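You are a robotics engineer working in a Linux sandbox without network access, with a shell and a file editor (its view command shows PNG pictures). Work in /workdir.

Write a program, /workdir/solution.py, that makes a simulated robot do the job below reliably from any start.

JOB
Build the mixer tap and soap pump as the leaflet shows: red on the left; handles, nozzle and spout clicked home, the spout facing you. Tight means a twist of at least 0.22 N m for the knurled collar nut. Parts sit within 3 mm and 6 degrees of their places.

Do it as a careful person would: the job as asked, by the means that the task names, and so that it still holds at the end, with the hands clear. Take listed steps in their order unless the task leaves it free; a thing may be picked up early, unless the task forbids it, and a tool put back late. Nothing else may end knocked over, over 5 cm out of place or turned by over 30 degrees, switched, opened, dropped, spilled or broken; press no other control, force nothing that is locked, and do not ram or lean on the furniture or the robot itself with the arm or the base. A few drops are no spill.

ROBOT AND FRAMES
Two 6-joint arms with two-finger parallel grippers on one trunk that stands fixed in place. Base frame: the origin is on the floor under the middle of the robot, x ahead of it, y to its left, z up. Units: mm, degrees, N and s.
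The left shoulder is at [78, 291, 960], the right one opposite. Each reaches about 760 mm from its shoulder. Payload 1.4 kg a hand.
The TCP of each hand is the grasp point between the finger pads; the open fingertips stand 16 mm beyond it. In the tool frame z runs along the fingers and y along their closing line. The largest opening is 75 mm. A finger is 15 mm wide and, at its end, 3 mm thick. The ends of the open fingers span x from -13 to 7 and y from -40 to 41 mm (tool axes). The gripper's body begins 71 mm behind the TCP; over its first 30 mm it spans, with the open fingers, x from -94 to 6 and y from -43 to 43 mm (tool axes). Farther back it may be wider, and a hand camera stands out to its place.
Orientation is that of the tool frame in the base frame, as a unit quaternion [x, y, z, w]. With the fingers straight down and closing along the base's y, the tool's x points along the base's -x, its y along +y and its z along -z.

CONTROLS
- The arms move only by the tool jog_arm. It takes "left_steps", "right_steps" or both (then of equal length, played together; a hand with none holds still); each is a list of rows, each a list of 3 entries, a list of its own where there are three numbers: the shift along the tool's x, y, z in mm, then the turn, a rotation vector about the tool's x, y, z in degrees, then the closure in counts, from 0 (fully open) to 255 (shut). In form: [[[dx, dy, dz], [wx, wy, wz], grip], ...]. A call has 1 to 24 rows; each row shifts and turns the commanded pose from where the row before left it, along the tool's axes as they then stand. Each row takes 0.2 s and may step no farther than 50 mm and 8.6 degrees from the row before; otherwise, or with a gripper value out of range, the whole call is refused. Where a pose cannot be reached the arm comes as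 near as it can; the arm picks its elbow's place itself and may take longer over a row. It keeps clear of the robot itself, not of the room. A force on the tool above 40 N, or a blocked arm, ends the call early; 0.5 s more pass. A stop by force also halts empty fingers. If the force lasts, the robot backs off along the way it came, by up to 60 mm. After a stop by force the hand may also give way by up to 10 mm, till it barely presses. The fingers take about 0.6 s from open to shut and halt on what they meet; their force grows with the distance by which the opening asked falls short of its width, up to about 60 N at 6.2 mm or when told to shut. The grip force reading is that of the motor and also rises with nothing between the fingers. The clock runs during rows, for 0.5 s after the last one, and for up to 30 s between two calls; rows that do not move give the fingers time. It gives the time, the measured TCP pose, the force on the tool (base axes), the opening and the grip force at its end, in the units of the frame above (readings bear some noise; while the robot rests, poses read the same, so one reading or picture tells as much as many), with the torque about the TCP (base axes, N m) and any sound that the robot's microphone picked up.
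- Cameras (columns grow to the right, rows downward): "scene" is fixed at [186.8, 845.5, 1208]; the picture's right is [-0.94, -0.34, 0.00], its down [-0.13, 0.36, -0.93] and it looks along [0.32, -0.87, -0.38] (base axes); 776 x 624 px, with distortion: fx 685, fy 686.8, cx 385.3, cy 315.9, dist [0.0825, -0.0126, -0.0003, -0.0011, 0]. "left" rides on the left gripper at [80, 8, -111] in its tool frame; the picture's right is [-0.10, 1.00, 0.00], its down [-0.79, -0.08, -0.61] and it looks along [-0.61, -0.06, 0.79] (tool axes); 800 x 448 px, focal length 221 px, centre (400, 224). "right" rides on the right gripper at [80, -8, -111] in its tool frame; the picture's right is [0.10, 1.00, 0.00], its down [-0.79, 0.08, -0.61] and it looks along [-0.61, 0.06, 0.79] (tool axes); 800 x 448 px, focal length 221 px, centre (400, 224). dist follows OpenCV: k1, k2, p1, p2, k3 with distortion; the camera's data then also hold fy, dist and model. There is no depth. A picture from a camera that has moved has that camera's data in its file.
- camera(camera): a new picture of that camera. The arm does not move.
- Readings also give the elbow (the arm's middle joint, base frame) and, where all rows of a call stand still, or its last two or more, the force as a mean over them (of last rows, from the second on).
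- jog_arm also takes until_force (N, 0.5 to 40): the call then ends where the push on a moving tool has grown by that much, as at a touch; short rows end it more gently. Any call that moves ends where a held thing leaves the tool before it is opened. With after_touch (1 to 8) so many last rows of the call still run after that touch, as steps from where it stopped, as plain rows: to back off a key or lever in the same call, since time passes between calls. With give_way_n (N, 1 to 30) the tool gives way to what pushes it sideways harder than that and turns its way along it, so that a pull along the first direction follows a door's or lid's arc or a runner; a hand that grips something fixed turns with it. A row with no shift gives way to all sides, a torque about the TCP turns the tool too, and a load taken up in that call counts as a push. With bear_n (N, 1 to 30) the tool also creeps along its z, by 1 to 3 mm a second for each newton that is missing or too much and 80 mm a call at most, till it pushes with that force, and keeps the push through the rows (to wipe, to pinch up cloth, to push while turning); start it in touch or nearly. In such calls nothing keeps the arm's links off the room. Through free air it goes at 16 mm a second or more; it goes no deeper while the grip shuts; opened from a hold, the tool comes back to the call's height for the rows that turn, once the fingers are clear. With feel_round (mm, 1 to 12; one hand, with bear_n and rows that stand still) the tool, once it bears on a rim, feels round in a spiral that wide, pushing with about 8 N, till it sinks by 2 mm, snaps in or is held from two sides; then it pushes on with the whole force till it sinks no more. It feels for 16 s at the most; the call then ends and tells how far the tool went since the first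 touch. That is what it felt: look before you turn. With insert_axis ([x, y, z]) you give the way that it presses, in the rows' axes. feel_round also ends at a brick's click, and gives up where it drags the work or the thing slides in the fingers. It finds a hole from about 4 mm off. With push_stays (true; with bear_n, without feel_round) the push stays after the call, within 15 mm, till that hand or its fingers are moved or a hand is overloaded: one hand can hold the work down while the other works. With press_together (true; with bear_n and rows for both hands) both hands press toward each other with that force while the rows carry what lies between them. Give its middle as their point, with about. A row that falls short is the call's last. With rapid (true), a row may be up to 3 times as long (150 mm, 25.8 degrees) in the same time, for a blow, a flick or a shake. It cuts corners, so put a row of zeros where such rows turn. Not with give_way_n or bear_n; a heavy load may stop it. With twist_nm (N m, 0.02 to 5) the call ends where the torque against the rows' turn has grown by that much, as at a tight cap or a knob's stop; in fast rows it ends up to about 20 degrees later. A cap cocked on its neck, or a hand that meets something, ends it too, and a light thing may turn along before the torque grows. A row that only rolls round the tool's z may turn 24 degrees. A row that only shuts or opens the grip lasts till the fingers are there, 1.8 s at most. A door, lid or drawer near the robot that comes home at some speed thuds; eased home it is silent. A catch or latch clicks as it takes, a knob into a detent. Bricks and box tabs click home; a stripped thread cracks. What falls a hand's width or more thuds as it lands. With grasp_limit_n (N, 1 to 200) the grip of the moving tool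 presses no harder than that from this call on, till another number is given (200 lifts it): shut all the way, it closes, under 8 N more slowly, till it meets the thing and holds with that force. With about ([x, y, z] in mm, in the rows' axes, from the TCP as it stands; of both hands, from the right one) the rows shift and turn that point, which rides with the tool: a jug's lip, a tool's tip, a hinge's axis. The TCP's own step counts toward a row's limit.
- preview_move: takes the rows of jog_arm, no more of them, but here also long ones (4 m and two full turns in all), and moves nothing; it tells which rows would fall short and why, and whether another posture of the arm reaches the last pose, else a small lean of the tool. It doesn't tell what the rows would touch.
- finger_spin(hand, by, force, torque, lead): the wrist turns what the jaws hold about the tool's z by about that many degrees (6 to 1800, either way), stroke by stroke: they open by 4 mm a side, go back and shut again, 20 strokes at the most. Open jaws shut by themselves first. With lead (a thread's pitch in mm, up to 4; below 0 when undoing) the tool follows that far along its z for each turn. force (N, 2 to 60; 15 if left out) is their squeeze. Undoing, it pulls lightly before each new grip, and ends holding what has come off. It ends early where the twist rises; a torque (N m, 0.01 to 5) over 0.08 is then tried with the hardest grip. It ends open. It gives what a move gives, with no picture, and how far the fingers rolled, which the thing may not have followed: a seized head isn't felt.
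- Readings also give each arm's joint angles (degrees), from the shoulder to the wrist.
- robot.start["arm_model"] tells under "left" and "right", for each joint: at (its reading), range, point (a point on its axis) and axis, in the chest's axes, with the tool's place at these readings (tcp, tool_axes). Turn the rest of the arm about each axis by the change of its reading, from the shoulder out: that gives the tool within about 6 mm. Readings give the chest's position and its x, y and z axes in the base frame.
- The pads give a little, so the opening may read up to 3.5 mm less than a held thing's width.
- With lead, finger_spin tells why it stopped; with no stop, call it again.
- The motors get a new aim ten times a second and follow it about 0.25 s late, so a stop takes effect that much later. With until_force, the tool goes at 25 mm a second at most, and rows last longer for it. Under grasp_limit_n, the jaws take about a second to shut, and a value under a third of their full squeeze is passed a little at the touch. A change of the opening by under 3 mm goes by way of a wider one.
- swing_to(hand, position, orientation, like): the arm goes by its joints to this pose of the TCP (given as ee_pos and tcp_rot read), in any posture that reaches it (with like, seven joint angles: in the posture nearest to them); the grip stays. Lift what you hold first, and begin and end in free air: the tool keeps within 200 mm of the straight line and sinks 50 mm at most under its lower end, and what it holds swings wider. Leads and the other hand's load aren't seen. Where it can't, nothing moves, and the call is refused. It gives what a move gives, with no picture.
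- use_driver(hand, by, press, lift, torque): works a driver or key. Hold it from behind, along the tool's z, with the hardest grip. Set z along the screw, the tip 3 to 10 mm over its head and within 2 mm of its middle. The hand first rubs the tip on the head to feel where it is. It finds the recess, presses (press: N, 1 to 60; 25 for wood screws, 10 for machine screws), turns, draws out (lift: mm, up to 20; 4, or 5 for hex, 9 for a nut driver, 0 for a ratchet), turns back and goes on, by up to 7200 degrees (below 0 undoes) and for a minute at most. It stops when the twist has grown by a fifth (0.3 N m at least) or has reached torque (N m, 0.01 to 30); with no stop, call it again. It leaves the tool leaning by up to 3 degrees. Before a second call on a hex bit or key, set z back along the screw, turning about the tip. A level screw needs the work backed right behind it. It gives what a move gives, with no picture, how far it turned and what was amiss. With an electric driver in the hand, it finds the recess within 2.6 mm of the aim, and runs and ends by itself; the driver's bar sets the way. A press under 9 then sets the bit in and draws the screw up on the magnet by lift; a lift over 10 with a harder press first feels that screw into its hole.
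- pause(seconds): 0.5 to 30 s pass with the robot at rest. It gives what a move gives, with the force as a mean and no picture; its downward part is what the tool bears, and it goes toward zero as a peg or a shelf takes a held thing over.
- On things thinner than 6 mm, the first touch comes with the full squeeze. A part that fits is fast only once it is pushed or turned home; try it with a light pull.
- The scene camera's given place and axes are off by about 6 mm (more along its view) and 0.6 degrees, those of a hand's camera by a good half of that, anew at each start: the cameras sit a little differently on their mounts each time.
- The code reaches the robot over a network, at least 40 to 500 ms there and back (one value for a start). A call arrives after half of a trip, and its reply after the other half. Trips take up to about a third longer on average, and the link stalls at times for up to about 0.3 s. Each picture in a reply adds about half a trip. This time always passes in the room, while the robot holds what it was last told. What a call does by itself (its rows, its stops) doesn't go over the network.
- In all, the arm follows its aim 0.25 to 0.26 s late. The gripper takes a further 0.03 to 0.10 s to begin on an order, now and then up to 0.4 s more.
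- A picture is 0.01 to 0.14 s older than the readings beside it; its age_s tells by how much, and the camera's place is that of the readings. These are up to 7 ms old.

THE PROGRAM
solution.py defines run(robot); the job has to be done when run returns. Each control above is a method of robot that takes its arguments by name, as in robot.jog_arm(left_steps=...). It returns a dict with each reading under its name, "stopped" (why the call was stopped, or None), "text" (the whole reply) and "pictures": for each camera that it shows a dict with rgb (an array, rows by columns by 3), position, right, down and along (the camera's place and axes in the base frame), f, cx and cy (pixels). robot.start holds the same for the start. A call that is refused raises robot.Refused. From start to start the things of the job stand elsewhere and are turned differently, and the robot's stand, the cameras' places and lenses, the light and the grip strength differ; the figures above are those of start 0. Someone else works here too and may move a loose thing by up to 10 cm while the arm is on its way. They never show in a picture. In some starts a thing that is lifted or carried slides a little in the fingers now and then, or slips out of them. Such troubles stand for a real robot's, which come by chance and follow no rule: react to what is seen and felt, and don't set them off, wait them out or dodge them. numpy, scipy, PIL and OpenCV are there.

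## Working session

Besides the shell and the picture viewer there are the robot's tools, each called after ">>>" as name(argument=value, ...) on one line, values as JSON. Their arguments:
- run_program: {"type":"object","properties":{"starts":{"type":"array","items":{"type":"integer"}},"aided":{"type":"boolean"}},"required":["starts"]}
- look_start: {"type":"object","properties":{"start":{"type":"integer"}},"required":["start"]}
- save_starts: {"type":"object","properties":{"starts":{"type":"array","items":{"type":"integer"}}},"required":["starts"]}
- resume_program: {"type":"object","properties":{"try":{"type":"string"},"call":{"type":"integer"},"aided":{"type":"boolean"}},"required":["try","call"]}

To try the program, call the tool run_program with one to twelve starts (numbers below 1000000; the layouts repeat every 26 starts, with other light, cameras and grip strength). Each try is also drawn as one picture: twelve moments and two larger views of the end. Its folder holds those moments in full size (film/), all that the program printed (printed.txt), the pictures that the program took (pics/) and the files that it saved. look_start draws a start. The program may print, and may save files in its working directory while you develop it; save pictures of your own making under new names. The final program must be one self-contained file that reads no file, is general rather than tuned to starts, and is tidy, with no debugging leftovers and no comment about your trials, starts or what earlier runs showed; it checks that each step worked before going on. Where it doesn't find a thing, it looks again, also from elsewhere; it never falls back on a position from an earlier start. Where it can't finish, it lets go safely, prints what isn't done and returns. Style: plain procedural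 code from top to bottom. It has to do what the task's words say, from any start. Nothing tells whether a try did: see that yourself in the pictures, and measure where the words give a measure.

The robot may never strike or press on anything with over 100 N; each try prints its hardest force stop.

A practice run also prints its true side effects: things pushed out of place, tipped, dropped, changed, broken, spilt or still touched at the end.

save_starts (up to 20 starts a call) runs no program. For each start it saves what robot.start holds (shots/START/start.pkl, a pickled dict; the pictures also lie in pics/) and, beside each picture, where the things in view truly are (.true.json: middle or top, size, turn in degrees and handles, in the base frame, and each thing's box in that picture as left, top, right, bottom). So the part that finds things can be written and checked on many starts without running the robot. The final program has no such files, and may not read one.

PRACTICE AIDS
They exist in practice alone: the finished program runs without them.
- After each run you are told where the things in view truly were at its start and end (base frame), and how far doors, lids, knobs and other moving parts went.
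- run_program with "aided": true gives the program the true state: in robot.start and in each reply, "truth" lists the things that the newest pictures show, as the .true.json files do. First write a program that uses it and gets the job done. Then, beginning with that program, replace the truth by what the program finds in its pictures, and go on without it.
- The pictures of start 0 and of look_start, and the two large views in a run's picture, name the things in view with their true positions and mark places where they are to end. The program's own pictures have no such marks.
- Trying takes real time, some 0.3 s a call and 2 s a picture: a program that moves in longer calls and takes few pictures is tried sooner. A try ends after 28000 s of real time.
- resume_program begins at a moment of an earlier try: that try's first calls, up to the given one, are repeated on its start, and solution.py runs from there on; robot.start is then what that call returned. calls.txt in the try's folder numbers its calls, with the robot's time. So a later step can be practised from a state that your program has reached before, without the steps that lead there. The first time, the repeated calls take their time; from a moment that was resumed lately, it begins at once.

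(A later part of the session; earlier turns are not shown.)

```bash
            yield [[(resting(part, turn(Z * yaw) @ turn(way * lean) @ axes, spot), resting(part, turn(Z * yaw) @ axes, spot))
                    for way in ways for yaw in yaws_of(part, turn(way * lean) @ axes, 30)] for spot in spots]


def has_room(part, T):
    """Whether the part is clear of other things at a pose, or all the way round to it if it stays in its hole."""
    if np.linalg.norm(T[:3, 3] - part['pose'][:3, 3]) < 1 and part['in_hole']:
        points = np.vstack([cloud for way in between(part['pose'], T, 9, 10) for cloud in clouds_at(part, way)])
        return distances(points[points[:, 2] > 20], things(part)).min() > 14
    points = np.vstack(clouds_at(part, T))
    return distances(points, things(part)).min() > 14 and points[:, 0].min() > -240


def relay(part, starts, ends=None):
    """The best move to a stopover from which the part can go on: hand, grip and pose; or None."""
    usable = {hand: folded(part, starts[hand]) > -np.inf for hand in SIDE}
    for batches in stopovers(part):
        best = (-np.inf,)
        for count, batch in enumerate(batches):
            for T, fallen in batch:
                value, *step = best_grip(part, starts, {h: ease(h, part, T, 30, usable[h]) for h in SIDE}, T)
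                if value + 30 > best[0] and has_room(part, T):
                    if ends:
                        among = {h: fallen[2, 2] < 0.999 or folded(part, ends[h]) > -np.inf for h in SIDE}
                        there = {h: ease(h, part, fallen, part['lift'] + 15, among[h]) for h in SIDE}
                        choice = max(np.sum(folded(part, there[h]).max((0, 2)) > -np.inf) for h in SIDE)
                        value += max(best_grip(part, there, ends, T)[0], choice - 150)
                    best = max(best, (value, *step), key=lambda option: option[0])
            if best[0] > 35 - 12 * count:
                break
        if best[0] > -np.inf:
            return best[1:]


def plan(part, goal, lift, whim):
    """The next move of a part on its way to a goal: the hand, its grip, where to put it and whether that is the goal.

    Whim is how much chance goes into the choice, so that a failed move is not simply repeated.
    """
    final = np.zeros(grips_of(part)[1].shape, bool)
    final[0, (TILTS >= 15) & (TILTS <= part['steepest'])] = True
    ends = {hand: ease(hand, part, goal, lift, final) for hand in SIDE}
    for margin in (3, 0.5):
        starts = {hand: ease(hand, part, part['pose'], part['lift'] + 15, margin=margin)
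                  + whim * STATE['chance'].random(final.shape) for hand in SIDE}
        value, *step = best_grip(part, starts, ends, goal)
        if value > -np.inf:
            return *step, True
        step = relay(part, starts, ends) if max(starts[hand].max() for hand in SIDE) > -np.inf else None
        if step:
            return *step, False
    forget(part, middle_of(part))
    raise Unfinished(f"the {part['kind']} cannot be gripped where it lies")
E
cat > src/i_handle.py <<'E'


# ---------------------------------------------------------------- picking and putting down

def crossing(sights, expected):
    """The point nearest to some lines of sight, each given by two points, and to the expected one, above all in height."""
    normal = np.diag([0.01, 0.01, 0.17])
    right = normal @ expected
    for weight, (eye, point) in zip(range(1, 9), sights):
        across = weight * (np.eye(3) - np.outer(unit(point - eye), unit(point - eye)))
        normal, right = normal + across, right + across @ point
    return np.linalg.solve(normal, right)


def overlook(hand, T, width):
    """A pose over a grip from which the hand's camera looks steeply down on the part."""
    room, mount, ahead, options = obstacles(hand), STATE[hand]['mount'], unit(np.cross(T[:3, 1], Z)), []
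    points = apply(T, PAD) + grid([-14, 14], [-14, 14], [-20, 0])
    for up, by, lean in grid([125, 100, 75, 50], np.arange(-60, 51, 10), [0, 10, 20, 30]):
        over = shifted(T, Z * up + ahead * by) @ pose(axes=turn(Y * lean * np.sign(-T[2, 0])))
        sight = unit(points.mean(0) - (over @ mount)[:3, 3])
        inside = np.min(MIDDLE - np.abs(project(over @ mount, points) - MIDDLE))
        options.append((np.degrees(np.arcsin(-sight[2])) - up / 5 - lean / 2 + 2 * min(inside - 30, 0), over))
    for _, over in sorted(options, key=lambda option: -option[0]):
        if reachable(hand, over) and clearance(hand, [over], width, room) > 12:
            return over
    return shifted(T, Z * 45)


def approach(hand, part, grip):
    """Brings the open fingers just over a grip on the part, finding it anew on the way."""
    part.update(hold=part['holds'][grip[0]], grip=grip)
    grip, width = grips_of(part)[0][grip], wide(part['hold'])
    go_home(OTHER[hand])
    travel(hand, overlook(hand, part['pose'] @ grip, width), width, grip=closure(width), still=2)
    sights, point = [], apply(grip, PAD)
    expected = apply(part['pose'], point)
    for span in (4 if part['in_hole'] else 11, 4):
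        if sights:
            travel(hand, shifted(part['pose'] @ grip, Z * 50))
            settle(hand, shifted(part['pose'] @ grip, Z * 28))
        view = look(hand)
        T = locate(view, part, span)
        sights.append((view['camera'][:3, 3], apply(T, point)))
        part['pose'] = shifted(T, crossing(sights, expected) - apply(T, point))


def holding(hand, part):
    return abs(opening(hand) + 1.5 - part['hold']['width']) < 3


def grasp(hand, part):
    """Goes down on the part and shuts the fingers on it, a little higher if they met a wider section."""
    grip, width = grips_of(part)[0][part['grip']], part['hold']['width']
    for up in (0, 4):
        goal = shifted(part['pose'] @ grip, Z * up)
        for least in (0, 2):
            if np.linalg.norm(gap(goal, tool(hand))[3:]) > least:
                move(hand, goal @ inv(tool(hand)) @ commanded(hand), mm=12, still=2, **TOUCH * (push_of(hand)[2] > 99))
            if np.linalg.norm(push_of(hand)) > 6:
                break
        for force in (7, 25, 200):
            jog(hand, [], grip=255, still=2, grasp_limit_n=force)
        if holding(hand, part):
            part['held'] = inv(tool(hand)) @ shifted(part['pose'], Z * up)
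            part['held'][1, 3] -= apply(part['held'], apply(grip, PAD))[1]
            forget(part, middle_of(part))
            STATE[hand]['load'] = part
            return
        wider = opening(hand) > width
        jog(hand, [], grip=closure(wide(part['hold'])), still=3)
        if not wider:
            break
    move(hand, shifted(commanded(hand), Z * 40), mm=12)
    forget(part, middle_of(part))
    raise Unfinished(f"the fingers missed the {part['kind']}")


def lift_out(hand, part):
    """Lifts the gripped part free, first moving it sideways if something overhangs it."""
    T, room, load, width = tool(hand), things(), load_points(hand), opening(hand)

    def spare(shift, heights):
        return clearance(hand, [shifted(T, shift + Z * up) for up in heights], width, room, load)

    shift, heights = np.zeros(3), np.arange(5, 96, 10)
    if not part['in_hole'] and spare(shift, heights) < 4:
        shifts = grid(*[np.arange(-24, 25, 4)] * 2, [0])
        shift = max(shifts, key=lambda s: min(spare(s, heights), 6) + min(spare(s / 2, [5]), 0) - np.linalg.norm(s) / 20)
        move(hand, shifted(commanded(hand), Z * 4), shifted(commanded(hand), shift + Z * 4), mm=5, still=1)
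    up = next((up for up in range(part['lift'], 110, 8) if spare(shift, [up]) > 9), 110)
    while tool(hand)[2, 3] < T[2, 3] + up - 5 and holding(hand, part) and not STATE['reply']['stopped']:
        rest = T[2, 3] + up - tool(hand)[2, 3]
        move(hand, shifted(commanded(hand), Z * rest), mm=12)
    check_held(hand, part)


def check_held(hand, part):
    if not holding(hand, part):
        raise Unfinished(f"the {part['kind']} slipped out of the fingers")


def carry(hand, part, T):
    travel(hand, T @ inv(part['held']))
    check_held(hand, part)


def push_of(hand):
    return np.array(STATE['reply'].get(hand + '_mean force', STATE['reply'][hand + '_force']))


def lower(hand, depth, limit, step=6):
    """Lowers the tool step by step by a depth, or until it pushes too hard or a click sounds. Gives what is left."""
    floor, sounds = tool(hand)[2, 3] - depth, len(STATE['sounds'])
    for count in range(18):
        left = tool(hand)[2, 3] - floor
        if left < 0.8 or len(STATE['sounds']) > sounds:
            break
        touching = count < 2 or push_of(hand)[2] > 3
        move(hand, shifted(commanded(hand), -Z * min(min(step, 3.5) if touching else step, left + 0.3)), mm=2, still=2)
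        if push_of(hand)[2] > limit or STATE['reply']['stopped']:
            break
    return tool(hand)[2, 3] - floor


def release(hand, rise=30):
    """Takes the push off, opens the fingers and rises."""
    if push_of(hand)[2] > 3:
        move(hand, shifted(commanded(hand), Z * push_of(hand)[2] / 3), still=1)
    STATE[hand]['load'] = None
    jog(hand, [], grip=closure(opening(hand) + 14), still=3)
    move(hand, shifted(commanded(hand), Z * rise), mm=12, still=2)


def set_down(hand, part, place):
    """Puts the part on the table. It has to be found again unless it was stood upright."""
    carry(hand, part, shifted(place, Z * 25))
    move(hand, shifted(place, Z * 5) @ inv(part['held']), mm=10, still=2)
    check_held(hand, part)
    lower(hand, 14, 3)
    T = tool(hand) @ part['held']
    part.update(pose=pose(np.r_[T[:2, 3], TABLE], turn(Z * heading_of(T[:3, 0]))), in_hole=False)
    release(hand, 30 if place[2, 2] > 0.999 else 50)
    STATE['hint'] = apply(T, part['middle'])
    if place[2, 2] > 0.999:
        STATE['loose'].append(part)


def arc(T, point, start, end):
    return [swung(T, point, angle) for angle in np.linspace(start, end, int(abs(end - start) / 8.2) + 2)[1:]]


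def swivel(hand, part, place):
    """Turns the gripped part in its hole."""
    T, axis, by = commanded(hand), apply(tool(hand), PAD), gap(part['pose'], place)[2]
    before = tool(hand)
    jog(hand, [shifted(T, Z * 4)] + arc(shifted(T, Z * 4), axis, 0, by) + [swung(T, axis, by)], still=2)
    check_held(hand, part)
    by = heading_of(tool(hand)[:3, 1]) - heading_of(before[:3, 1])
    part['pose'] = swung(part['pose'], part['pose'][:3, 3], by)
    release(hand)
    STATE['loose'].append(part)


def let_go(hand):
    """After a mishap, empties a hand: what it still holds is put on the table."""
    part = STATE[hand]['load']
    if part is None:
        return
    jog(hand, [], still=3)
    STATE['hint'] = tool(hand)[:3, 3]
    if holding(hand, part):
        go_home(OTHER[hand])
        lift_out(hand, dict(part, lift=10, in_hole=True))
        starts = {h: np.full(grips_of(part)[1].shape, -np.inf) for h in SIDE}
        starts[hand][part['grip']] = 0
        step = relay(dict(part, in_hole=False), starts)
        if step:
            return set_down(hand, part, step[2])
    release(hand)


# ---------------------------------------------------------------- fitting a part

def views_of_seat(hand, cover):
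    """Pictures by a hand and by the one that watches it, with the cameras' poses corrected by the tap."""
    own, side, T = look(hand), look(OTHER[hand]), tool(hand)
    near = np.sign(apply(inv(T), side['camera'][:3, 3])[1])
    clouds = [apply(T, cloud) for cloud in [BODY] + finger_clouds(near, opening(hand))]
    side = masked(side, side['mask'] | silhouette(side['camera'], *clouds))
    for view in (own, side):
        sight_tap(view, cover)
    return [masked(own, own['body']), side]


def measure_held(hand, part, trust):
    """Finds how the part sits in the fingers from both hands' pictures, trusting small changes so far. Gives its pose."""
    views, cover = views_of_seat(hand, body_of(part, tool(hand) @ part['held'])), assembly()
    T = views[0]['camera'] @ inv(STATE[hand]['mount'])
    guess, frame = T @ part['held'], pose(apply(T, PAD), turn(Z * (heading_of(T[:3, 1]) - 90)))
    span, start, turning = np.arange(-7, 7.1), guess, part['period'] > 10
    slides = grid([0], span * min(2, 70 / part['hold']['height']), [0], span, [0], span)
    for sixes in [slides] + [grid([0], [0], np.arange(-24, 25, 1.5), [0], [0], [0])] * (part['period'] == 360):
        motions = motions_in(frame, sixes)
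        scores = sum(sweep(view, body_of(part, start), motions, 1, 1.5, cover) for view in views)
        start = motions[np.argmax(scores - 0.003 * np.linalg.norm(sixes, axis=1))] @ start
    found = refine(views, part['shape'], start, frame, [1, 6, 6 if turning else 0.01, 5, 1, 5], (3, 2.5, 2, 2),
                   cover, 1.0, expected=guess)[0]
    change = gap(guess, found)
    say('   held', gap(frame, found @ inv(guess) @ frame), np.round([match(view, body_of(part, found), cover) for view in views], 2), 'at', found[:3, 3], found[:2, 2] * 57.3)  #D
    STATE.setdefault('fits', []).append(dict(kind=part['kind'], pose=found, views=[(v['call'], v['camera']) for v in views]))  #D
    found = guess @ nudge(change * (trust if np.abs(change).max() < 2.5 else 1))
    part['held'] = inv(T) @ found
    return found


def line_up(hand, part, goal):
    """Steers the held part to a goal by what both cameras see. Gives its pose."""
    settle(hand, shifted(goal, Z * 7) @ inv(part['held']))
    for count in range(8):
        check_held(hand, part)
        now = measure_held(hand, part, 1 / min(count + 1, 3))
        miss = gap(goal, now)
        say('   miss', miss)  #D
        if np.abs(miss).max() > 30:
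            raise Unfinished(f"the {part['kind']} sits askew in the fingers")
        slack = 1 + count / 8
        if np.all(np.abs([np.hypot(*miss[3:5]) / 0.42, np.hypot(*miss[:2]), miss[5] / 3]) < slack) and count:
            if part['period'] == 10 or abs(miss[2]) < 1.5 * slack:
                break
        if count < 7:
            settle(hand, now @ nudge((1 if count < 2 else 0.7) * gap(now, goal)) @ inv(now) @ commanded(hand))
    return now


def insert(hand, part, place, step):
    """Lines the held part up over its seat and puts it in, clicking it home if it clicks."""
    goal = pose(np.r_[place[:2, 3], step['mouth'] + 4], place[:3, :3])
    carry(hand, part, shifted(goal, Z * 17))
    watch(OTHER[hand], goal[:3, 3] + Z * 10, np.array([cloud.mean(0) for cloud in clouds_at(part, goal)]))
    for offset in (Z * 0, Z * 0, X * 0.8, -X * 0.8, Y * 0.8, -Y * 0.8):
        now = line_up(hand, part, shifted(goal, offset))
        top, STATE['sounds'] = commanded(hand), []
        left = lower(hand, now[2, 3] - place[2, 3], 8)
        if step['clicks'] and left < 7.5 and not STATE['sounds']:
            left = lower(hand, left + 4, 20, 2.5) - 4
        say('   BASE', round(place[2, 3] + left, 1), STATE['sounds'])  #D
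        check_held(hand, part)
        if STATE['sounds'][-1:] == ['snap'] if step['clicks'] else left < 4:
            return release(hand)
        move(hand, top, mm=6, still=1)
    raise Unfinished(f"the {part['kind']} did not go in")


def seen_at(hand, part, T):
    """How far above a pose in the tap both cameras see the part, and how clearly."""
    views, rises = views_of_seat(hand, body_of(part, T)), np.arange(-2, 13)
    scores = [np.mean([match(view, body_of(part, shifted(T, Z * rise)), assembly()) for view in views]) for rise in rises]
    say('   seen', part['kind'], rises[np.argmax(scores)], np.round(scores, 2))  #D
    return rises[np.argmax(scores)], max(scores)


def twist(hand, axis):
    """The torque on the tool about the upright through a point."""
    return STATE['reply'][hand + '_moment'][2] + np.cross(tool(hand)[:3, 3] - axis, push_of(hand))[2] / 1000


def tighten(seat):
    """Screws a nut that sits on its thread down to its seat, stroke by stroke, and pulls it tight."""
    hand = 'left' if seat[1] > 0 else 'right'
    middle = outward(hand, seat)

    def regrip(height, angle, force):
        T = pose(seat + Z * (height + 10.3), aim(middle, 30)) @ pose(-PAD)
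        now = wrap(heading_of(commanded(hand)[:3, 1]) - 90 - middle)
        jog(hand, [commanded(hand)] + arc(T, seat, now, angle), grip=closure(55))
        for limit in sorted({25, force}):
            jog(hand, [], grip=255, still=2, grasp_limit_n=limit)
        if abs(opening(hand) - 41) > 3:
            raise Unfinished('the nut is not on its thread')
        return T

    go_home(OTHER[hand])
    over = pose(seat + Z * 16.3, aim(middle + 55, 30)) @ pose(-PAD)
    travel(hand, shifted(over, Z * 45), 58, grip=closure(58), still=1)
    move(hand, over, mm=12, still=1)
    for stroke in range(24):
        height = max(0, 6 - 0.5 * stroke)
        T = regrip(height, 60, 25)
        if jog(hand, arc(T, seat, 60, -60), twist_nm=0.12)['stopped'] or stroke > 13:
            regrip(height, 25, 200)
            peak = 0
            for _ in range(20):
                jog(hand, [swung(commanded(hand), seat, -3)], still=1)
                peak = max(peak, twist(hand, seat))
                if peak > 0.5:
                    break
            say('   TWIST', stroke, round(peak, 2))  #D
            if peak > 0.4:
                jog(hand, [swung(commanded(hand), seat, 2)], still=1)
                release(hand, 45)
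                return hand
    raise Unfinished('the nut did not get tight')
E
sed -i 's/, \*\*TOUCH \* (push_of(hand)\[2\] > 99))/)/' src/i_handle.py
cat > main.py <<'E'


# ---------------------------------------------------------------- the job

def step_of(name, y, seat, mouth, yaw=0, clicks=False):
    """A step of the leaflet: the part, its seat, and the height at which it first meets the tap."""
    return dict(name=name, kind=name.split()[-1], seat=pose((0, y, seat), turn(Z * yaw)), mouth=mouth, clicks=clicks,
                colour={'red': 1, 'blue': -1}.get(name.split()[0], 0))


STEPS = [step_of('soap pump flange', -170, -22.6, 0), step_of('spout bush', 0, 36.2, 62.2),
         step_of('red cartridge', 75, 36, 61.4), step_of('blue cartridge', -75, 36, 61.4),
         step_of('left collar nut', 75, 57, 87), step_of('right collar nut', -75, 57, 87),
         step_of('trim ring', 0, 62.2, 71.2), step_of('left shroud', 75, 50, 87), step_of('right shroud', -75, 50, 87),
         step_of('soap pump', -170, -30.6, 21.4), step_of('soap nozzle', -170, 37.5, 48.4, 180, True),
         step_of('red handle', 75, 76, 87, 0, True), step_of('blue handle', -75, 76, 87, 0, True),
         step_of('spout', 0, 33.5, 75.3, 180, True)]
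NUT_DOWN = 52


def preferred(step):
    """Of the loose parts of the step's kind, the one of its colour, or else the one on its side."""
    return max(loose(step['kind']), key=lambda part: step['colour'] * part['tint'] if step['colour']
               else step['seat'][1, 3] * part['pose'][1, 3])


def choose(step, brought):
    """The part for a step, searched for if need be: also in its seat, if it has been brought there."""
    rises = np.arange(0, step['mouth'] - step['seat'][2, 3] + 2, 2.0)
    yaws = yaws_of(KINDS[step['kind']], np.eye(3), 15)
    sixes = grid([0], [0], yaws, [0], [0], rises)
    search([step['kind']], seat=step['seat'] @ nudge(sixes) if brought else None)
    if lacking(step['kind']):
        raise Unfinished(f"a {step['kind']} was not found")
    parts = loose(step['kind'])
    if step['colour'] and len(parts) > 1 and abs(parts[0]['tint'] - parts[1]['tint']) < 0.1:
        for part in parts:
            view = look_at(middle_of(part))
            if view:
                locate(view, part, 11)
    return preferred(step)


def fit(step):
    """Brings a part to its seat, by way of the table if need be, and starts over after a mishap. Gives it."""
    mishaps, brought = [], False
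    for _ in range(16):
        try:
            part = choose(step, brought)
            hand, grip, place, final = plan(part, step['seat'], step['mouth'] - step['seat'][2, 3] + 25, 3 * len(mishaps))
            say('PLAN', step['name'], hand, final, part['pose'][:3, 3], '->', place[:3, 3], 'hold', grip[0], 'tilt', TILTS[grip[1]], 'headings', [round(heading_of((T @ grips_of(part)[0][grip])[:3, 1]) - 90) for T in (part['pose'], place)], 'lean %.0f' % np.degrees(np.arccos(np.clip(place[2, 2], -1, 1))))  #D
            approach(hand, part, grip)
            if step['colour'] and preferred(step) is not part:
                continue
            in_place = part['in_hole'] and not final and np.linalg.norm((place - part['pose'])[:2, 3]) < 20
            grasp(hand, part)
            if in_place:
                swivel(hand, part, place)
                continue
            lift_out(hand, part)
            if not final:
                set_down(hand, part, place)
                continue
            brought = True
            insert(hand, part, place, step)
            if seen_at(hand, part, step['seat'])[1] < 0.12:
                STATE['hint'] = step['seat'][:3, 3]
                raise Unfinished(f"the {step['name']} is not in its seat")
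            return dict(part, pose=step['seat'])
        except Unfinished as mishap:
            say('MISHAP', mishap, STATE.get('calls'))  #D
            mishaps.append(mishap)
            if len(mishaps) > 7 or sum('not found' in str(earlier) for earlier in mishaps) > 1:
                raise
            empty_hands()
    raise Unfinished(f"the {step['name']} could not be brought to its seat")


def empty_hands():
    """Frees both hands, also where a part slips or the way is barred while it is being put down."""
    for hand in SIDE:
        for _ in range(3):
            try:
                let_go(hand)
            except Unfinished:
                continue
        if STATE[hand]['load']:
            release(hand)


def get_bearings():
    """Learns the errors of both arms and finds the rack and the parts."""
    views = []
    for hand in SIDE:
        move(hand, home(hand))
    STATE['tag'] = 'cal'  #D
    for hand in SIDE:
        views.append(calibrate(hand))
        note_cast(views[-1])
    STATE['tag'] = 'survey'  #D
    views = search(['rack'], views[0][1:] + views[1][1:], tumbled=False)
    if lacking('rack'):
        raise Unfinished('the rack was not found')
    search(list(KINDS), views, tumbled=False)


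def run(robot):
    set_up(robot)
    to_do = list(STEPS)
    try:
        get_bearings()
        mark('bearings')  #D
        while to_do:
            say('STEP', to_do[0]['name']); STATE['tag'] = to_do[0]['name']  #D
            part = fit(to_do[0])
            if part['kind'] == 'nut':
                part['pose'] = pose(np.r_[part['pose'][:2, 3], NUT_DOWN])
                tighten(part['pose'][:3, 3])
            STATE['built'].append(part)
            mark(to_do[0]['name'].replace(' ', '_'))  #D
            to_do.pop(0)
        print('The mixer tap and the soap pump are built.')
    except (Unfinished, robot.Refused) as problem:
        say('FAILED', problem)  #D
        print(f'Stopped: {problem}. Not done:', ', '.join(step['name'] for step in to_do))
        empty_hands()
    finally:  #D
        dump()  #D
    for hand in SIDE:
        try:
            go_home(hand)
        except Unfinished:
            move(hand, shifted(commanded(hand), Z * 60))
E
cat build.py; sed -i "s/if k != 'robot' and/if k not in ('robot', 'grips') and/; s/STATE.update(robot=robot, views=\[\], log=\[\])/STATE.update(robot=robot, views=[], log=[], grips={})/" src/dbg.py; python3 build.py main.py; python3 -m pyflakes ../solution.py 2>/dev/null | head; wc -l ../solution.py
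```

```text
import sys,glob,re
# build.py [main.py] [final]
args=sys.argv[1:]; final='final' in args; args=[a for a in args if a!='final']
files=sorted(glob.glob('/workdir/dev/src/[a-y]_*.py'))
lib=''.join(open(f).read() for f in files)
dbg=open('/workdir/dev/src/dbg.py').read()
open('/workdir/dev/lib.py','w').write(lib+dbg)
if args:
    src=lib+('' if final else dbg)+''.join(open(a).read() for a in args)
    if final: src=''.join(l for l in src.splitlines(True) if not l.rstrip().endswith('#D'))
    compile(src,'solution.py','exec'); open('/workdir/solution.py','w').write(src)
1834 ../solution.py
```

```bash
cd /workdir/dev; ls; ls src; wc -l src/*.py main.py; cat build.py
```

```text
base0.py
build.py
c1.py
dims.py
dims2.py
dims3.py
ef.py
f1.py
f2.py
f3.py
fing.pkl
geo.py
k1.py
kin.py
l1.py
lay.py
lg.sh
lib.py
main.py
mont.py
n1.py
n2.py
n3.py
n4.py
n5.py
n6.py
o1.txt
o2.txt
old_handle.py
p1.py
p2.py
p3.py
p4.py
par.pkl
q1.py
q2.py
q3.py
q4.py
q5.py
q6.py
r1.py
rep.sh
s1.py
s2.py
sim0.py
src
src_021
src_023
t1.py
t2.py
t3.py
t4.py
t5.py
t6.py
t7.py
t8.py
t9.py
v1.py
v2.py
v3.py
v4.py
v5.py
vw.py
x1.py
x2.py
x3.py
x4.py
x5.py
x6.py
x7.py
x8.py
x9.py
xl.py
xlib.py
zoom.py
a_geometry.py
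b_shapes.py
b_tparts.py
c_vision.py
d_motion.py
dbg.py
e_calibrate.py
f_plan.py
g_find.py
h_grips.py
i_handle.py
  154 src/a_geometry.py
  195 src/b_shapes.py
   97 src/b_tparts.py
  144 src/c_vision.py
   80 src/d_motion.py
   20 src/dbg.py
  135 src/e_calibrate.py
  153 src/f_plan.py
  276 src/g_find.py
  144 src/h_grips.py
  303 src/i_handle.py
  133 main.py
 1834 total
import sys,glob,re
# build.py [main.py] [final]
args=sys.argv[1:]; final='final' in args; args=[a for a in args if a!='final']
files=sorted(glob.glob('/workdir/dev/src/[a-y]_*.py'))
lib=''.join(open(f).read() for f in files)
dbg=open('/workdir/dev/src/dbg.py').read()
open('/workdir/dev/lib.py','w').write(lib+dbg)
if args:
    src=lib+('' if final else dbg)+''.join(open(a).read() for a in args)
    if final: src=''.join(l for l in src.splitlines(True) if not l.rstrip().endswith('#D'))
    compile(src,'solution.py','exec'); open('/workdir/solution.py','w').write(src)
```

```bash
cd /workdir/dev; cat src/a_geometry.py src/b_shapes.py src/b_tparts.py
```

```text
"""Builds the mixer tap and the soap pump.

All places are in the tap's frame: the origin is on the deck under the spout socket, x points away
from the robot, y to the left and z up. Units are mm, degrees and N. Poses are 4 x 4 matrices.
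"""
import re

import cv2
import numpy as np
from scipy import ndimage
from scipy.optimize import least_squares
from scipy.spatial.transform import Rotation
import pickle, time, os  #D
np.set_printoptions(precision=2, suppress=True, linewidth=220)  #D


class Unfinished(Exception):
    """A step could not be done."""


# ---------------------------------------------------------------- poses

X, Y, Z = np.eye(3)
DOWN = np.diag([-1.0, 1.0, -1.0])


def unit(v):
    return v / np.maximum(np.linalg.norm(v, axis=-1, keepdims=True), 1e-9)


def turn(vector):
    return Rotation.from_rotvec(vector, degrees=True).as_matrix()


def turn_of(T):
    return Rotation.from_matrix(T[:3, :3]).as_rotvec(degrees=True)


def spin(axis, angles):
    return turn(np.multiply.outer(angles, axis))


def pose(place=(0, 0, 0), axes=np.eye(3)):
    T = np.zeros(np.broadcast_shapes(np.shape(place)[:-1], np.shape(axes)[:-2]) + (4, 4))
    T[..., :3, :3], T[..., :3, 3], T[..., 3, 3] = axes, place, 1
    return T


def inv(T):
    return pose(-T[:3, 3] @ T[:3, :3], T[:3, :3].T)


def apply(T, points):
    return np.asarray(points, float) @ T[:3, :3].T + T[:3, 3]


def apply_each(poses, points):
    return points @ poses[..., :3, :3].swapaxes(-1, -2) + poses[..., None, :3, 3]


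def nudge(six):
    """The pose of three turns and three shifts."""
    return pose(six[..., 3:6], turn(six[..., :3]))


def gap(A, B):
    """The three turns and three shifts that lead from A to B, in A's axes."""
    D = inv(A) @ B
    return np.r_[turn_of(D), D[:3, 3]]


def shifted(T, by):
    return pose(by) @ T


def swung(T, point, angle):
    """T turned about the upright line through a point."""
    return pose(point, turn(Z * angle)) @ pose(-np.asarray(point, float)) @ T


def aim(heading, tilt):
    """Tool axes with a level closing line and the fingers tilted from straight down toward a heading."""
    return spin(Z, heading) @ spin(-Y, tilt) @ DOWN


def heading_of(v):
    return np.degrees(np.arctan2(v[..., 1], v[..., 0]))


def wrap(angle, period=360):
    return (angle + period / 2) % period - period / 2


def grid(*axes):
    return np.stack(np.meshgrid(*axes, indexing='ij'), -1).reshape(-1, len(axes)).astype(float)


# ---------------------------------------------------------------- the arms' geometry

SIDE = {'left': 1, 'right': -1}
OTHER = {'left': 'right', 'right': 'left'}
UPPER_ARM, FOREARM, WRIST, TOOL = 264.0, np.array([245.0, 0, 60]), 74.0, np.array([44.0, 0, 166.3])
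STATE = {}


def forward(joints):
    """The tool's pose, seen from the arm's foot, for yaw, three pitches, side bend and roll."""
    A = turn(Z * joints[0])
    place = A @ [20, 0, 0]
    for pitch, link in ((joints[1], Z * UPPER_ARM), (joints[2] - 90, FOREARM), (joints[3] - 90, -Z * WRIST)):
        A = A @ turn(Y * pitch)
        place = place + A @ link
    A = A @ turn(X * joints[4]) @ turn(Z * joints[5])
    return pose(place - A @ TOOL, A @ DOWN)


def inverse(T):
    """The joint angles for tool poses seen from the arm's foot; the elbow is straight where it is too far."""
    wrist = T[..., :3, 3] + T[..., :3, :3] @ (TOOL * [-1, 0, -1])
    yaw = heading_of(wrist)
    A = spin(-Z, yaw) @ T[..., :3, :3] @ DOWN
    pitch, roll = np.arctan2(A[..., 0, 2], A[..., 2, 2]), np.arctan2(A[..., 1, 0], A[..., 1, 1])
    bend = -np.arcsin(np.clip(A[..., 1, 2], -1, 1))
    x = np.hypot(wrist[..., 0], wrist[..., 1]) + WRIST * np.sin(pitch) - 20
    z = wrist[..., 2] + WRIST * np.cos(pitch)
    a, b = UPPER_ARM, np.linalg.norm(FOREARM)
    elbow = np.arccos(np.clip((x * x + z * z - a * a - b * b) / (2 * a * b), -1, 1))
    shoulder = np.arctan2(x, z) - np.arctan2(b * np.sin(elbow), a + b * np.cos(elbow))
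    elbow = elbow + np.arctan2(FOREARM[2], FOREARM[0])
    return np.degrees(np.stack([np.radians(yaw), shoulder, elbow, pitch - shoulder - elbow + np.pi, bend, roll], -1))


def true_pose(hand, joints, errors=None):
    """Where the tool really is in the tap's frame at these joint readings."""
    arm = STATE[hand]
    errors = arm['errors'] if errors is None else errors
    return arm['foot'] @ nudge(errors[6:12]) @ forward(joints + errors[:6]) @ nudge(errors[12:])


def joints_for(hand, T):
    arm = STATE[hand]
    errors = arm['errors']
    return inverse(inv(arm['foot'] @ nudge(errors[6:12])) @ T @ inv(nudge(errors[12:]))) - errors[:6]


def reachable(hand, T, elbow=30):
    q = joints_for(hand, T)
    bent = q[..., 2] - max(0, -STATE[hand]['errors'][2]) > elbow
    return bent & (q[..., 2] < 155) & np.all(np.abs(q[..., 3:]) < [85, 80, 113], -1)


def outward(hand, place):
    """The heading from the arm's foot to a place."""
    return heading_of(np.asarray(place)[..., :2] - STATE[hand]['foot'][:2, 3])


# ---------------------------------------------------------------- shapes
# A shape holds cones (end, radius, end, radius), rims (middle, axis, radius), straight edges (end, end)
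# and boxes (the pose of the middle, with the half sizes in its last row).

def shape(cones=(), rims=(), edges=(), boxes=()):
    kinds = zip(('cones', 'rims', 'edges', 'boxes'), (cones, rims, edges, boxes), ((8,), (7,), (6,), (4, 4)))
    return {name: np.array(rows, float).reshape(-1, *size) for name, rows, size in kinds}


def joined(*shapes):
    return {name: np.concatenate([s[name] for s in (shape(),) + shapes]) for name in shape()}


def placed(s, T):
    cones, rims, edges, boxes = s['cones'], s['rims'], s['edges'], s['boxes'].copy()
    boxes[:, :3] = T[:3, :3] @ boxes[:, :3] + np.outer(T[:3, 3], [0, 0, 0, 1])
    return shape(np.c_[apply(T, cones[:, :3]), cones[:, 3], apply(T, cones[:, 4:7]), cones[:, 7]],
                 np.c_[apply(T, rims[:, :3]), rims[:, 3:6] @ T[:3, :3].T, rims[:, 6]],
                 np.c_[apply(T, edges[:, :3]), apply(T, edges[:, 3:])], boxes)


def turned(profile, rims=()):
    """A round shape about z from the (radius, z) corners of its outline and those of its visible rims."""
    cones = [[0, 0, z0, r0, 0, 0, z1, r1] for (r0, z0), (r1, z1) in zip(profile, profile[1:]) if z1 > z0]
    return shape(cones, [[0, 0, z, 0, 0, 1, r] for r, z in rims])


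def box(low, high):
    T = pose(np.add(low, high) / 2)
    T[3, :3] = np.subtract(high, low) / 2
    return shape(boxes=[T])


def block(low, high):
    """A box whose edges show."""
    corners = grid(*zip(low, high))
    edges = [np.r_[a, b] for i, a in enumerate(corners) for b in corners[:i] if np.sum(a != b) == 1]
    return joined(box(low, high), shape(edges=edges))


def rod(points, radii):
    return shape([np.r_[a, ra, b, rb] for a, ra, b, rb in zip(points, radii, points[1:], radii[1:])])


def pieces(s):
    """Each cone and box of a shape as a shape of its own, with points that span it."""
    angles = np.arange(16)[:, None] * np.pi / 8
    for cone in s['cones']:
        u = unit(np.cross(cone[4:7] - cone[:3], [0.6, 0.7, 0.3]))
        circle = np.cos(angles) * u + np.sin(angles) * unit(np.cross(cone[4:7] - cone[:3], u))
        yield shape(cones=[cone]), np.vstack([cone[:3] + cone[3] * circle, cone[4:7] + cone[7] * circle])
    for T in s['boxes']:
        yield shape(boxes=[T]), apply(T, grid(*[[-1, 1]] * 3) * T[3, :3])


def clouds_of(s):
    return [cloud for _, cloud in pieces(s)]


def outline(s, eye, spacing):
    """Points on the edges and silhouettes of a shape as seen from eye, and the directions they run in."""
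    a, ra, b, rb = s['cones'][:, :3], s['cones'][:, 3:4], s['cones'][:, 4:7], s['cones'][:, 7:]
    axis = unit(b - a)
    along = np.sum((eye - a) * axis, 1, keepdims=True)
    toward = eye - a - along * axis
    slope = (rb - ra) / np.linalg.norm(b - a, axis=1, keepdims=True)
    cosine = (ra + slope * along) / np.maximum(np.linalg.norm(toward, axis=1, keepdims=True), 1e-6)
    seen = np.abs(cosine[:, 0]) < 1
    sideways = np.cross(axis, unit(toward)) * np.sqrt(np.maximum(1 - cosine ** 2, 0))
    edges = [s['edges']]
    for out in (unit(toward) * cosine + sideways, unit(toward) * cosine - sideways):
        edges.append(np.c_[a + ra * out, b + rb * out][seen])
    edges = np.vstack(edges)
    run = edges[:, 3:] - edges[:, :3]
    i, part = spread_over(np.linalg.norm(run, axis=1) / spacing)
    points, directions = edges[i, :3] + part * run[i], unit(run[i])
    i, part = spread_over(2 * np.pi * s['rims'][:, 6] / spacing)
    rims = s['rims'][i]
    u = unit(np.cross(rims[:, 3:6], [0.6, 0.7, 0.3]))
    v = np.cross(rims[:, 3:6], u)
    cos, sin = np.cos(2 * np.pi * part), np.sin(2 * np.pi * part)
    return (np.vstack([points, rims[:, :3] + rims[:, 6:] * (cos * u + sin * v)]),
            np.vstack([directions, cos * v - sin * u]))


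def spread_over(amounts):
    """For so many samples per item: each sample's item and its fraction of the way along it."""
    counts = np.maximum(np.round(amounts), 1).astype(int)
    item = np.repeat(np.arange(len(counts)), counts)
    rank = np.arange(len(item)) - (np.cumsum(counts) - counts)[item]
    return item, ((rank + 0.5) / counts[item])[:, None]


def hidden(points, eye, s, skin=0.35):
    """Which points the shape hides from eye."""
    rays = eye - points
    covered = np.zeros(len(points), bool)
    for T in s['boxes']:
        start, way = apply(inv(T), points), rays @ T[:3, :3] + 1e-9
        u, v = (skin - T[3, :3] - start) / way, (T[3, :3] - skin - start) / way
        covered |= np.minimum(np.maximum(u, v).min(1), 1) > np.maximum(np.minimum(u, v).max(1), 0)
    for cone in s['cones']:
        length = np.linalg.norm(cone[4:7] - cone[:3])
        axis, slope = (cone[4:7] - cone[:3]) / length, (cone[7] - cone[3]) / length
        start = points - cone[:3]
        height, climb = start @ axis, rays @ axis + 1e-9
        trim = min(skin, length / 3)
        u, v = (trim - height) / climb, (length - trim - height) / climb
        first, last = np.maximum(np.minimum(u, v), 0), np.minimum(np.maximum(u, v), 1)
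        radius, growth = cone[3] - skin + slope * height, slope * climb
        qa = np.sum(rays * rays, 1) - climb ** 2 - growth ** 2
        qb = np.sum(start * rays, 1) - height * climb - radius * growth
        qc = np.sum(start * start, 1) - height ** 2 - radius ** 2
        t = np.array([first, last, np.clip(-qb / np.maximum(qa, 1e-9), first, last)])
        covered |= (last > first) & ((qa * t * t + 2 * qb * t + qc).min(0) < 0)
    return covered


def distances(points, s, reach=100.0):
    """How far each point is from the shape, up to reach; below 0 inside it."""
    nearest, squares = np.full(len(points), reach), np.sum(points * points, 1)

    def around(middle, size):
        return np.flatnonzero(squares - 2 * points @ middle < (size + reach) ** 2 - middle @ middle)

    for T in s['boxes']:
        near = around(T[:3, 3], np.linalg.norm(T[3, :3]))
        out = np.abs(apply(inv(T), points[near])) - T[3, :3]
        found = np.linalg.norm(np.maximum(out, 0), axis=1) + np.minimum(out.max(1), 0)
        nearest[near] = np.minimum(nearest[near], found)
    for cone in s['cones']:
        length = np.linalg.norm(cone[4:7] - cone[:3])
        near = around((cone[:3] + cone[4:7]) / 2, np.hypot(length / 2, max(cone[3], cone[7])))
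        if len(near):
            start = points[near] - cone[:3]
            height = start @ (cone[4:7] - cone[:3]) / length
            radius = cone[3] + (cone[7] - cone[3]) * np.clip(height / length, 0, 1)
            side = np.sqrt(np.maximum(np.sum(start * start, 1) - height ** 2, 0)) - radius
            end = np.maximum(-height, height - length)
            found = np.hypot(np.maximum(side, 0), np.maximum(end, 0)) + np.minimum(np.maximum(side, end), 0)
            nearest[near] = np.minimum(nearest[near], found)
    return nearest


TABLE = -65.0
VALVE = turned([(28.1, 0), (28.1, 1.5), (24.5, 1.5), (24.5, 50), (16.2, 50), (16.2, 61.4)],
               [(28.1, 1), (24.5, 50), (16.2, 61.4), (12.2, 61.4)])
TAP = joined(block((-60, -215, -25), (60, 125, 0)), placed(VALVE, pose((0, 75, 0))), placed(VALVE, pose((0, -75, 0))),
             turned([(21, 10), (21, 62.2)], [(21, 62.2), (13.55, 62.2)]),
             shape(rims=[[0, -170, 0, 0, 0, 1, 12.1]]), box((-11, -75, 14), (11, 75, 36)))

# The left hand's visible finger edges in the tool's frame, when shut: finger, least opening, two ends.
FINGER_EDGES = np.array([
    [-1, 0, 6.3, -2.2, 15.2, 7.1, -6.6, -12.7], [-1, 0, 7.1, -6.6, -12.7, 6.4, -24.6, -53.4],
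    [-1, 0, 6.4, -24.6, -53.4, 4.5, -25.8, -60.1], [-1, 0, 4.5, -25.8, -60.1, 5.0, -4.9, -60.5],
    [-1, 10, 5.6, 0.7, 15.7, 5.5, -3.7, -53.6], [-1, 15, -6.8, 0.3, 15.5, -44.0, -1.9, -23.9],
    [-1, 60, 4.5, -25.8, -60.1, -45.6, -23.6, -61.2], [-1, 60, 5.0, -4.9, -60.5, -16.0, -5.4, -60.1],
    [-1, 0, 6.3, -2.2, 15.2, 5.6, 0.7, 15.7], [1, 0, 6.3, 2.3, 15.2, 5.6, -0.7, 15.7],
    [1, 0, 6.3, 2.3, 15.2, 7.2, 6.7, -12.6], [1, 0, 7.2, 6.7, -12.6, 5.0, 22.1, -44.7],
    [1, 50, 4.6, 23.9, -49.5, 3.3, 24.8, -67.8], [1, 60, 3.3, 24.8, -67.8, -38.3, 25.2, -67.4],
    [1, 15, -6.8, -0.3, 15.5, -45.5, 1.6, -27.8], [1, 50, 5.9, -31.0, -62.3, 6.1, -13.7, -62.5],
    [1, 50, 2.8, -35.4, -66.7, 4.9, -35.0, -72.0]])
BODY = np.vstack([grid([-94, 7], [-46, 46], [-61, -101]), grid([-12], [-34, 34], [-130])])
# Cuts through a finger from its tip to its root: z, far x, thickness.
FINGER_CUTS = np.array([[16, -7, 2.5], [9, -13, 3.5], [2, -20, 4.6], [-5, -26, 5.7], [-13, -34, 7], [-24, -44, 12],
                        [-35, -55, 17.5], [-47, -67, 23], [-60, -80, 26], [-72, -92, 26]])


def finger_shape(hand, width):
    rows = FINGER_EDGES[FINGER_EDGES[:, 1] <= width]
    ends = rows[:, 2:] + rows[:, :1] * width / 2 * np.r_[Y, Y]
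    return shape(edges=ends * np.tile([1, SIDE[hand], 1], 2))


def finger_points(side, width, cuts=FINGER_CUTS, rough=True):
    return np.array([[x, side * (width / 2 + y), z] for z, far, thick in cuts
                     for x in np.linspace(7, far, 4 if rough or z < -30 else (21 - int(far)) // 7) for y in (0, thick)])


def finger_clouds(side, width):
    return [finger_points(side, width, cuts) for cuts in (FINGER_CUTS[:5], FINGER_CUTS[4:])]


def hand_balls(hand, width, rough=False):
    """The fingers, gripper body, wrist and camera as balls in the tool's frame: middles and radii."""
    fingers = np.vstack([finger_points(side, width, rough=rough) for side in (1, -1)])
    if rough:
        fingers = fingers.reshape(2, -1, 4, 2, 3)[:, [0, 2, 4, 5, 6, 7], ::3, 1].reshape(-1, 3)
    body = grid(np.linspace(-84, -4, 5), np.linspace(-35, 35, 4), [-72, -92])
    wrist = np.array([[-44, 0, -125], [-44, 0, -165], [-60, 0, -215]])
    camera = np.array([[88, 9 * SIDE[hand], -121], [55, 6 * SIDE[hand], -124], [20, 3 * SIDE[hand], -126]])
    radii = np.r_[np.zeros(len(fingers)), np.full(len(body), 11), 36, 45, 55, 23, 10, 10]
    return np.vstack([fingers, body, wrist, camera]), radii


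# ---------------------------------------------------------------- the parts

CARTRIDGE = turned([(11.9, 0), (11.9, 23), (7.2, 23), (7.2, 38), (4.2, 38), (4.2, 51)],
                   [(11.9, 0), (11.9, 4), (11.9, 23), (7.2, 23), (7.2, 30), (7.2, 35.5), (7.2, 37.7), (4.0, 51)])
NUT = turned([(21.2, 0), (21.2, 13.3), (20.3, 14.2)],
             [(16.3, 0), (21.2, 0.3), (21.2, 13.3), (20.3, 14.2), (7.8, 14.2)])
SHROUD = turned([(24.4, 0), (24.4, 18.1), (17.3, 23.5), (8, 25.2)],
                [(22, 0), (24.4, 0), (24.4, 18.1), (17.3, 23.5), (8, 25.2)])
RING = turned([(21.1, 0), (21.1, 11.2), (19.7, 13.1)],
              [(17.6, 0), (21.1, 0), (21.1, 11.2), (19.7, 13.1), (10.6, 13.1)])
BUSH = turned([(12.2, 0), (12.2, 26), (17, 26), (17, 35)], [(10, 0), (12.2, 0.7), (17, 26), (17, 35), (11.1, 35)])
SPOKE = rod([[x, 0, 16.8] for x in (11.8, 24.1, 27, 30.8, 32.7)], [4.7, 3.8, 6.1, 6.1, 3.3])
HANDLE = joined(turned([(11.8, 0), (11.8, 24.5), (10.4, 27.1)],
                       [(4.8, 0), (11.8, 0), (11.8, 24.5), (10.4, 27.1), (7.7, 27.5)]),
                *[placed(SPOKE, pose(axes=turn(Z * angle))) for angle in (0, 90, 180, 270)])
NOZZLE = joined(turned([(12.5, 0), (12.5, 21.7), (10.7, 24.1)], [(4.8, 0), (12.5, 0), (12.5, 21.7), (10.7, 24.1)]),
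                rod([[12.5, 0, 18.4], [47, 0, 18.4], [53, 0, 12.6]], [3, 3, 3]))
FLANGE = turned([(11.5, 0), (11.5, 22.8), (19.9, 22.8), (19.9, 29.4), (14.5, 29.4), (14.5, 44)],
                [(11.5, 0.5), (19.9, 22.8), (19.9, 29.4), (14.5, 31.6), (14.5, 44), (9.8, 44)])
PUMP = turned([(3.6, 0), (3.6, 12), (8, 17), (8, 52.6), (12.6, 52.6), (12.6, 63.4), (6.4, 63.4), (6.4, 67.9),
               (4.2, 67.9), (4.2, 79)], [(12.6, 52.6), (12.6, 63.4), (6.4, 64.5), (6.4, 67.9), (4.2, 79)])
ARCH = [[55.4 * (1 - np.cos(a)), 0, 151 + 55.4 * np.sin(a)] for a in np.radians(np.arange(0, 181, 15))]
SPOUT = joined(turned([(9.5, 0), (9.5, 45), (12.3, 45), (12.3, 47.5)], [(9.5, 0), (12.3, 45), (12.3, 47.5)]),
               rod([[0, 0, 47.5], *ARCH, [110.8, 0, 140]], [8.9] * 15),
               placed(turned([(9.8, 126), (9.8, 140)], [(9.8, 126), (9.8, 140)]), pose(X * 110.8)))
RACK = joined(block((-98, -28, 8), (-42, 28, 30.8)), block((-28, -28, 8), (28, 28, 61)),
              block((46, -28, 8), (102, 28, 50.6)), box((-102, -32, 0), (106, 32, 8)), box((-15, -56, 0), (15, 56, 4)))

ANY = np.arange(0, 360, 10)


def hold(height, width, sides=ANY, ahead=0, play=18, merit=0):
    """Where the pads can grip a part: how high, how far ahead of its axis, from which headings, with what play."""
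    return dict(height=height, width=width, sides=sides, ahead=ahead, play=play, merit=merit)


def kind_of(s, middle, holds, rests, count=1, period=10, brass=False, lift=35, steepest=50, berth=None):
    """What is known of a kind of part.

    The first hold is the one that leaves the part free to go into its seat, at a tilt of up to steepest.
    A rest is a way in which it can lie on the table (a turn from upright) and how far it may lean and still
    fall that way. It looks the same after a turn by period. Its berth is its place in the rack.
    """
    return dict(shape=s, clouds=clouds_of(s), middle=Z * middle, holds=holds, count=count, period=period, brass=brass,
                rests=[(turn(vector), slack) for vector, slack in rests], lift=lift, steepest=steepest, berth=berth)


FLAT_RESTS = [(Y * 0, 40), (Y * 90, 10), (Y * 180, 0)]
KINDS = {
    'cartridge': kind_of(CARTRIDGE, 14, [hold(35.5, 14.4), hold(12, 23.8, merit=-4)],
                         [(Y * 0, 20), (Y * 90, 20)], count=2, brass=True),
    'nut': kind_of(NUT, 7, [hold(9.5, 42.4), hold(4.7, 42.4)], FLAT_RESTS, count=2, brass=True),
    'shroud': kind_of(SHROUD, 16, [hold(11.5, 48.8)], FLAT_RESTS, count=2),
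    'ring': kind_of(RING, 7, [hold(9.5, 42.2), hold(3.6, 42.2)], FLAT_RESTS),
    'bush': kind_of(BUSH, 22, [hold(33, 34), hold(10, 24.4, merit=-2)], [(Y * 0, 20), (Y * 80, 30), (Y * 180, 0)]),
    'handle': kind_of(HANDLE, 17, [hold(16.5, 65.4, ANY[::9]), hold(16.8, 12.2, ANY[::9], 28.5, 10, -6),
                                   hold(16.8, 12.2, ANY[::9], -28.5, 10, -6)],
                      [(Y * 0, 85), (Y * 180, 0), ((X + Y) * 29, 0), ((X + Y) * 97, 0)], count=2, period=90),
    'nozzle': kind_of(NOZZLE, 13, [hold(12.5, 25), hold(5, 25, merit=-3)],
                      [(Y * 0, 30), ((90, 9, -9), 20), ((-90, 9, 9), 20), (Y * 180, 0)], period=360),
    'flange': kind_of(FLANGE, 26, [hold(39.5, 29), hold(10, 23, merit=-2)],
                      [(Y * 0, 10), (Y * 68.5, 20), (Y * 115, 10), (Y * 180, 0)], steepest=60, berth=(-70, 0, 8)),
    'pump': kind_of(PUMP, 45, [hold(60.5, 25.2)], [(Y * 82, 20)], lift=70, steepest=65, berth=(0, 0, 8)),
    'spout': kind_of(SPOUT, 97, [hold(97, 17.8, play=26)], [(X * 90, 10), (X * -90, 10)],
                     period=360, lift=62, steepest=70, berth=(74, 0, 6)),
    'rack': kind_of(RACK, 20, [], [(Y * 0, 0)], period=360),
}


def new_part(kind, T):
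    return dict(KINDS[kind], kind=kind, pose=T, tint=0.0, in_hole=False)


def body_of(part, T=None):
    return placed(part['shape'], part['pose'] if T is None else T)


def clouds_at(part, T):
    return [apply(T, cloud) for cloud in part['clouds']]


def middle_of(part):
    return apply(part['pose'], part['middle'])


def resting(part, axes, spot):
    """The pose with these axes at which the part's middle is over a spot and its lowest point is level with it."""
    lowest = np.min(np.vstack(part['clouds']) @ axes[2])
    return pose(np.r_[spot[:2] - axes[:2] @ part['middle'], spot[2] - lowest], axes)


def yaws_of(part, axes, step):
    """The turns about the upright that make the part look different when it lies with these axes."""
    period = part['period'] if abs(axes[2, 2]) > 0.999 else 360
    return np.arange(0, period, step) if period > 10 else np.zeros(1)
```

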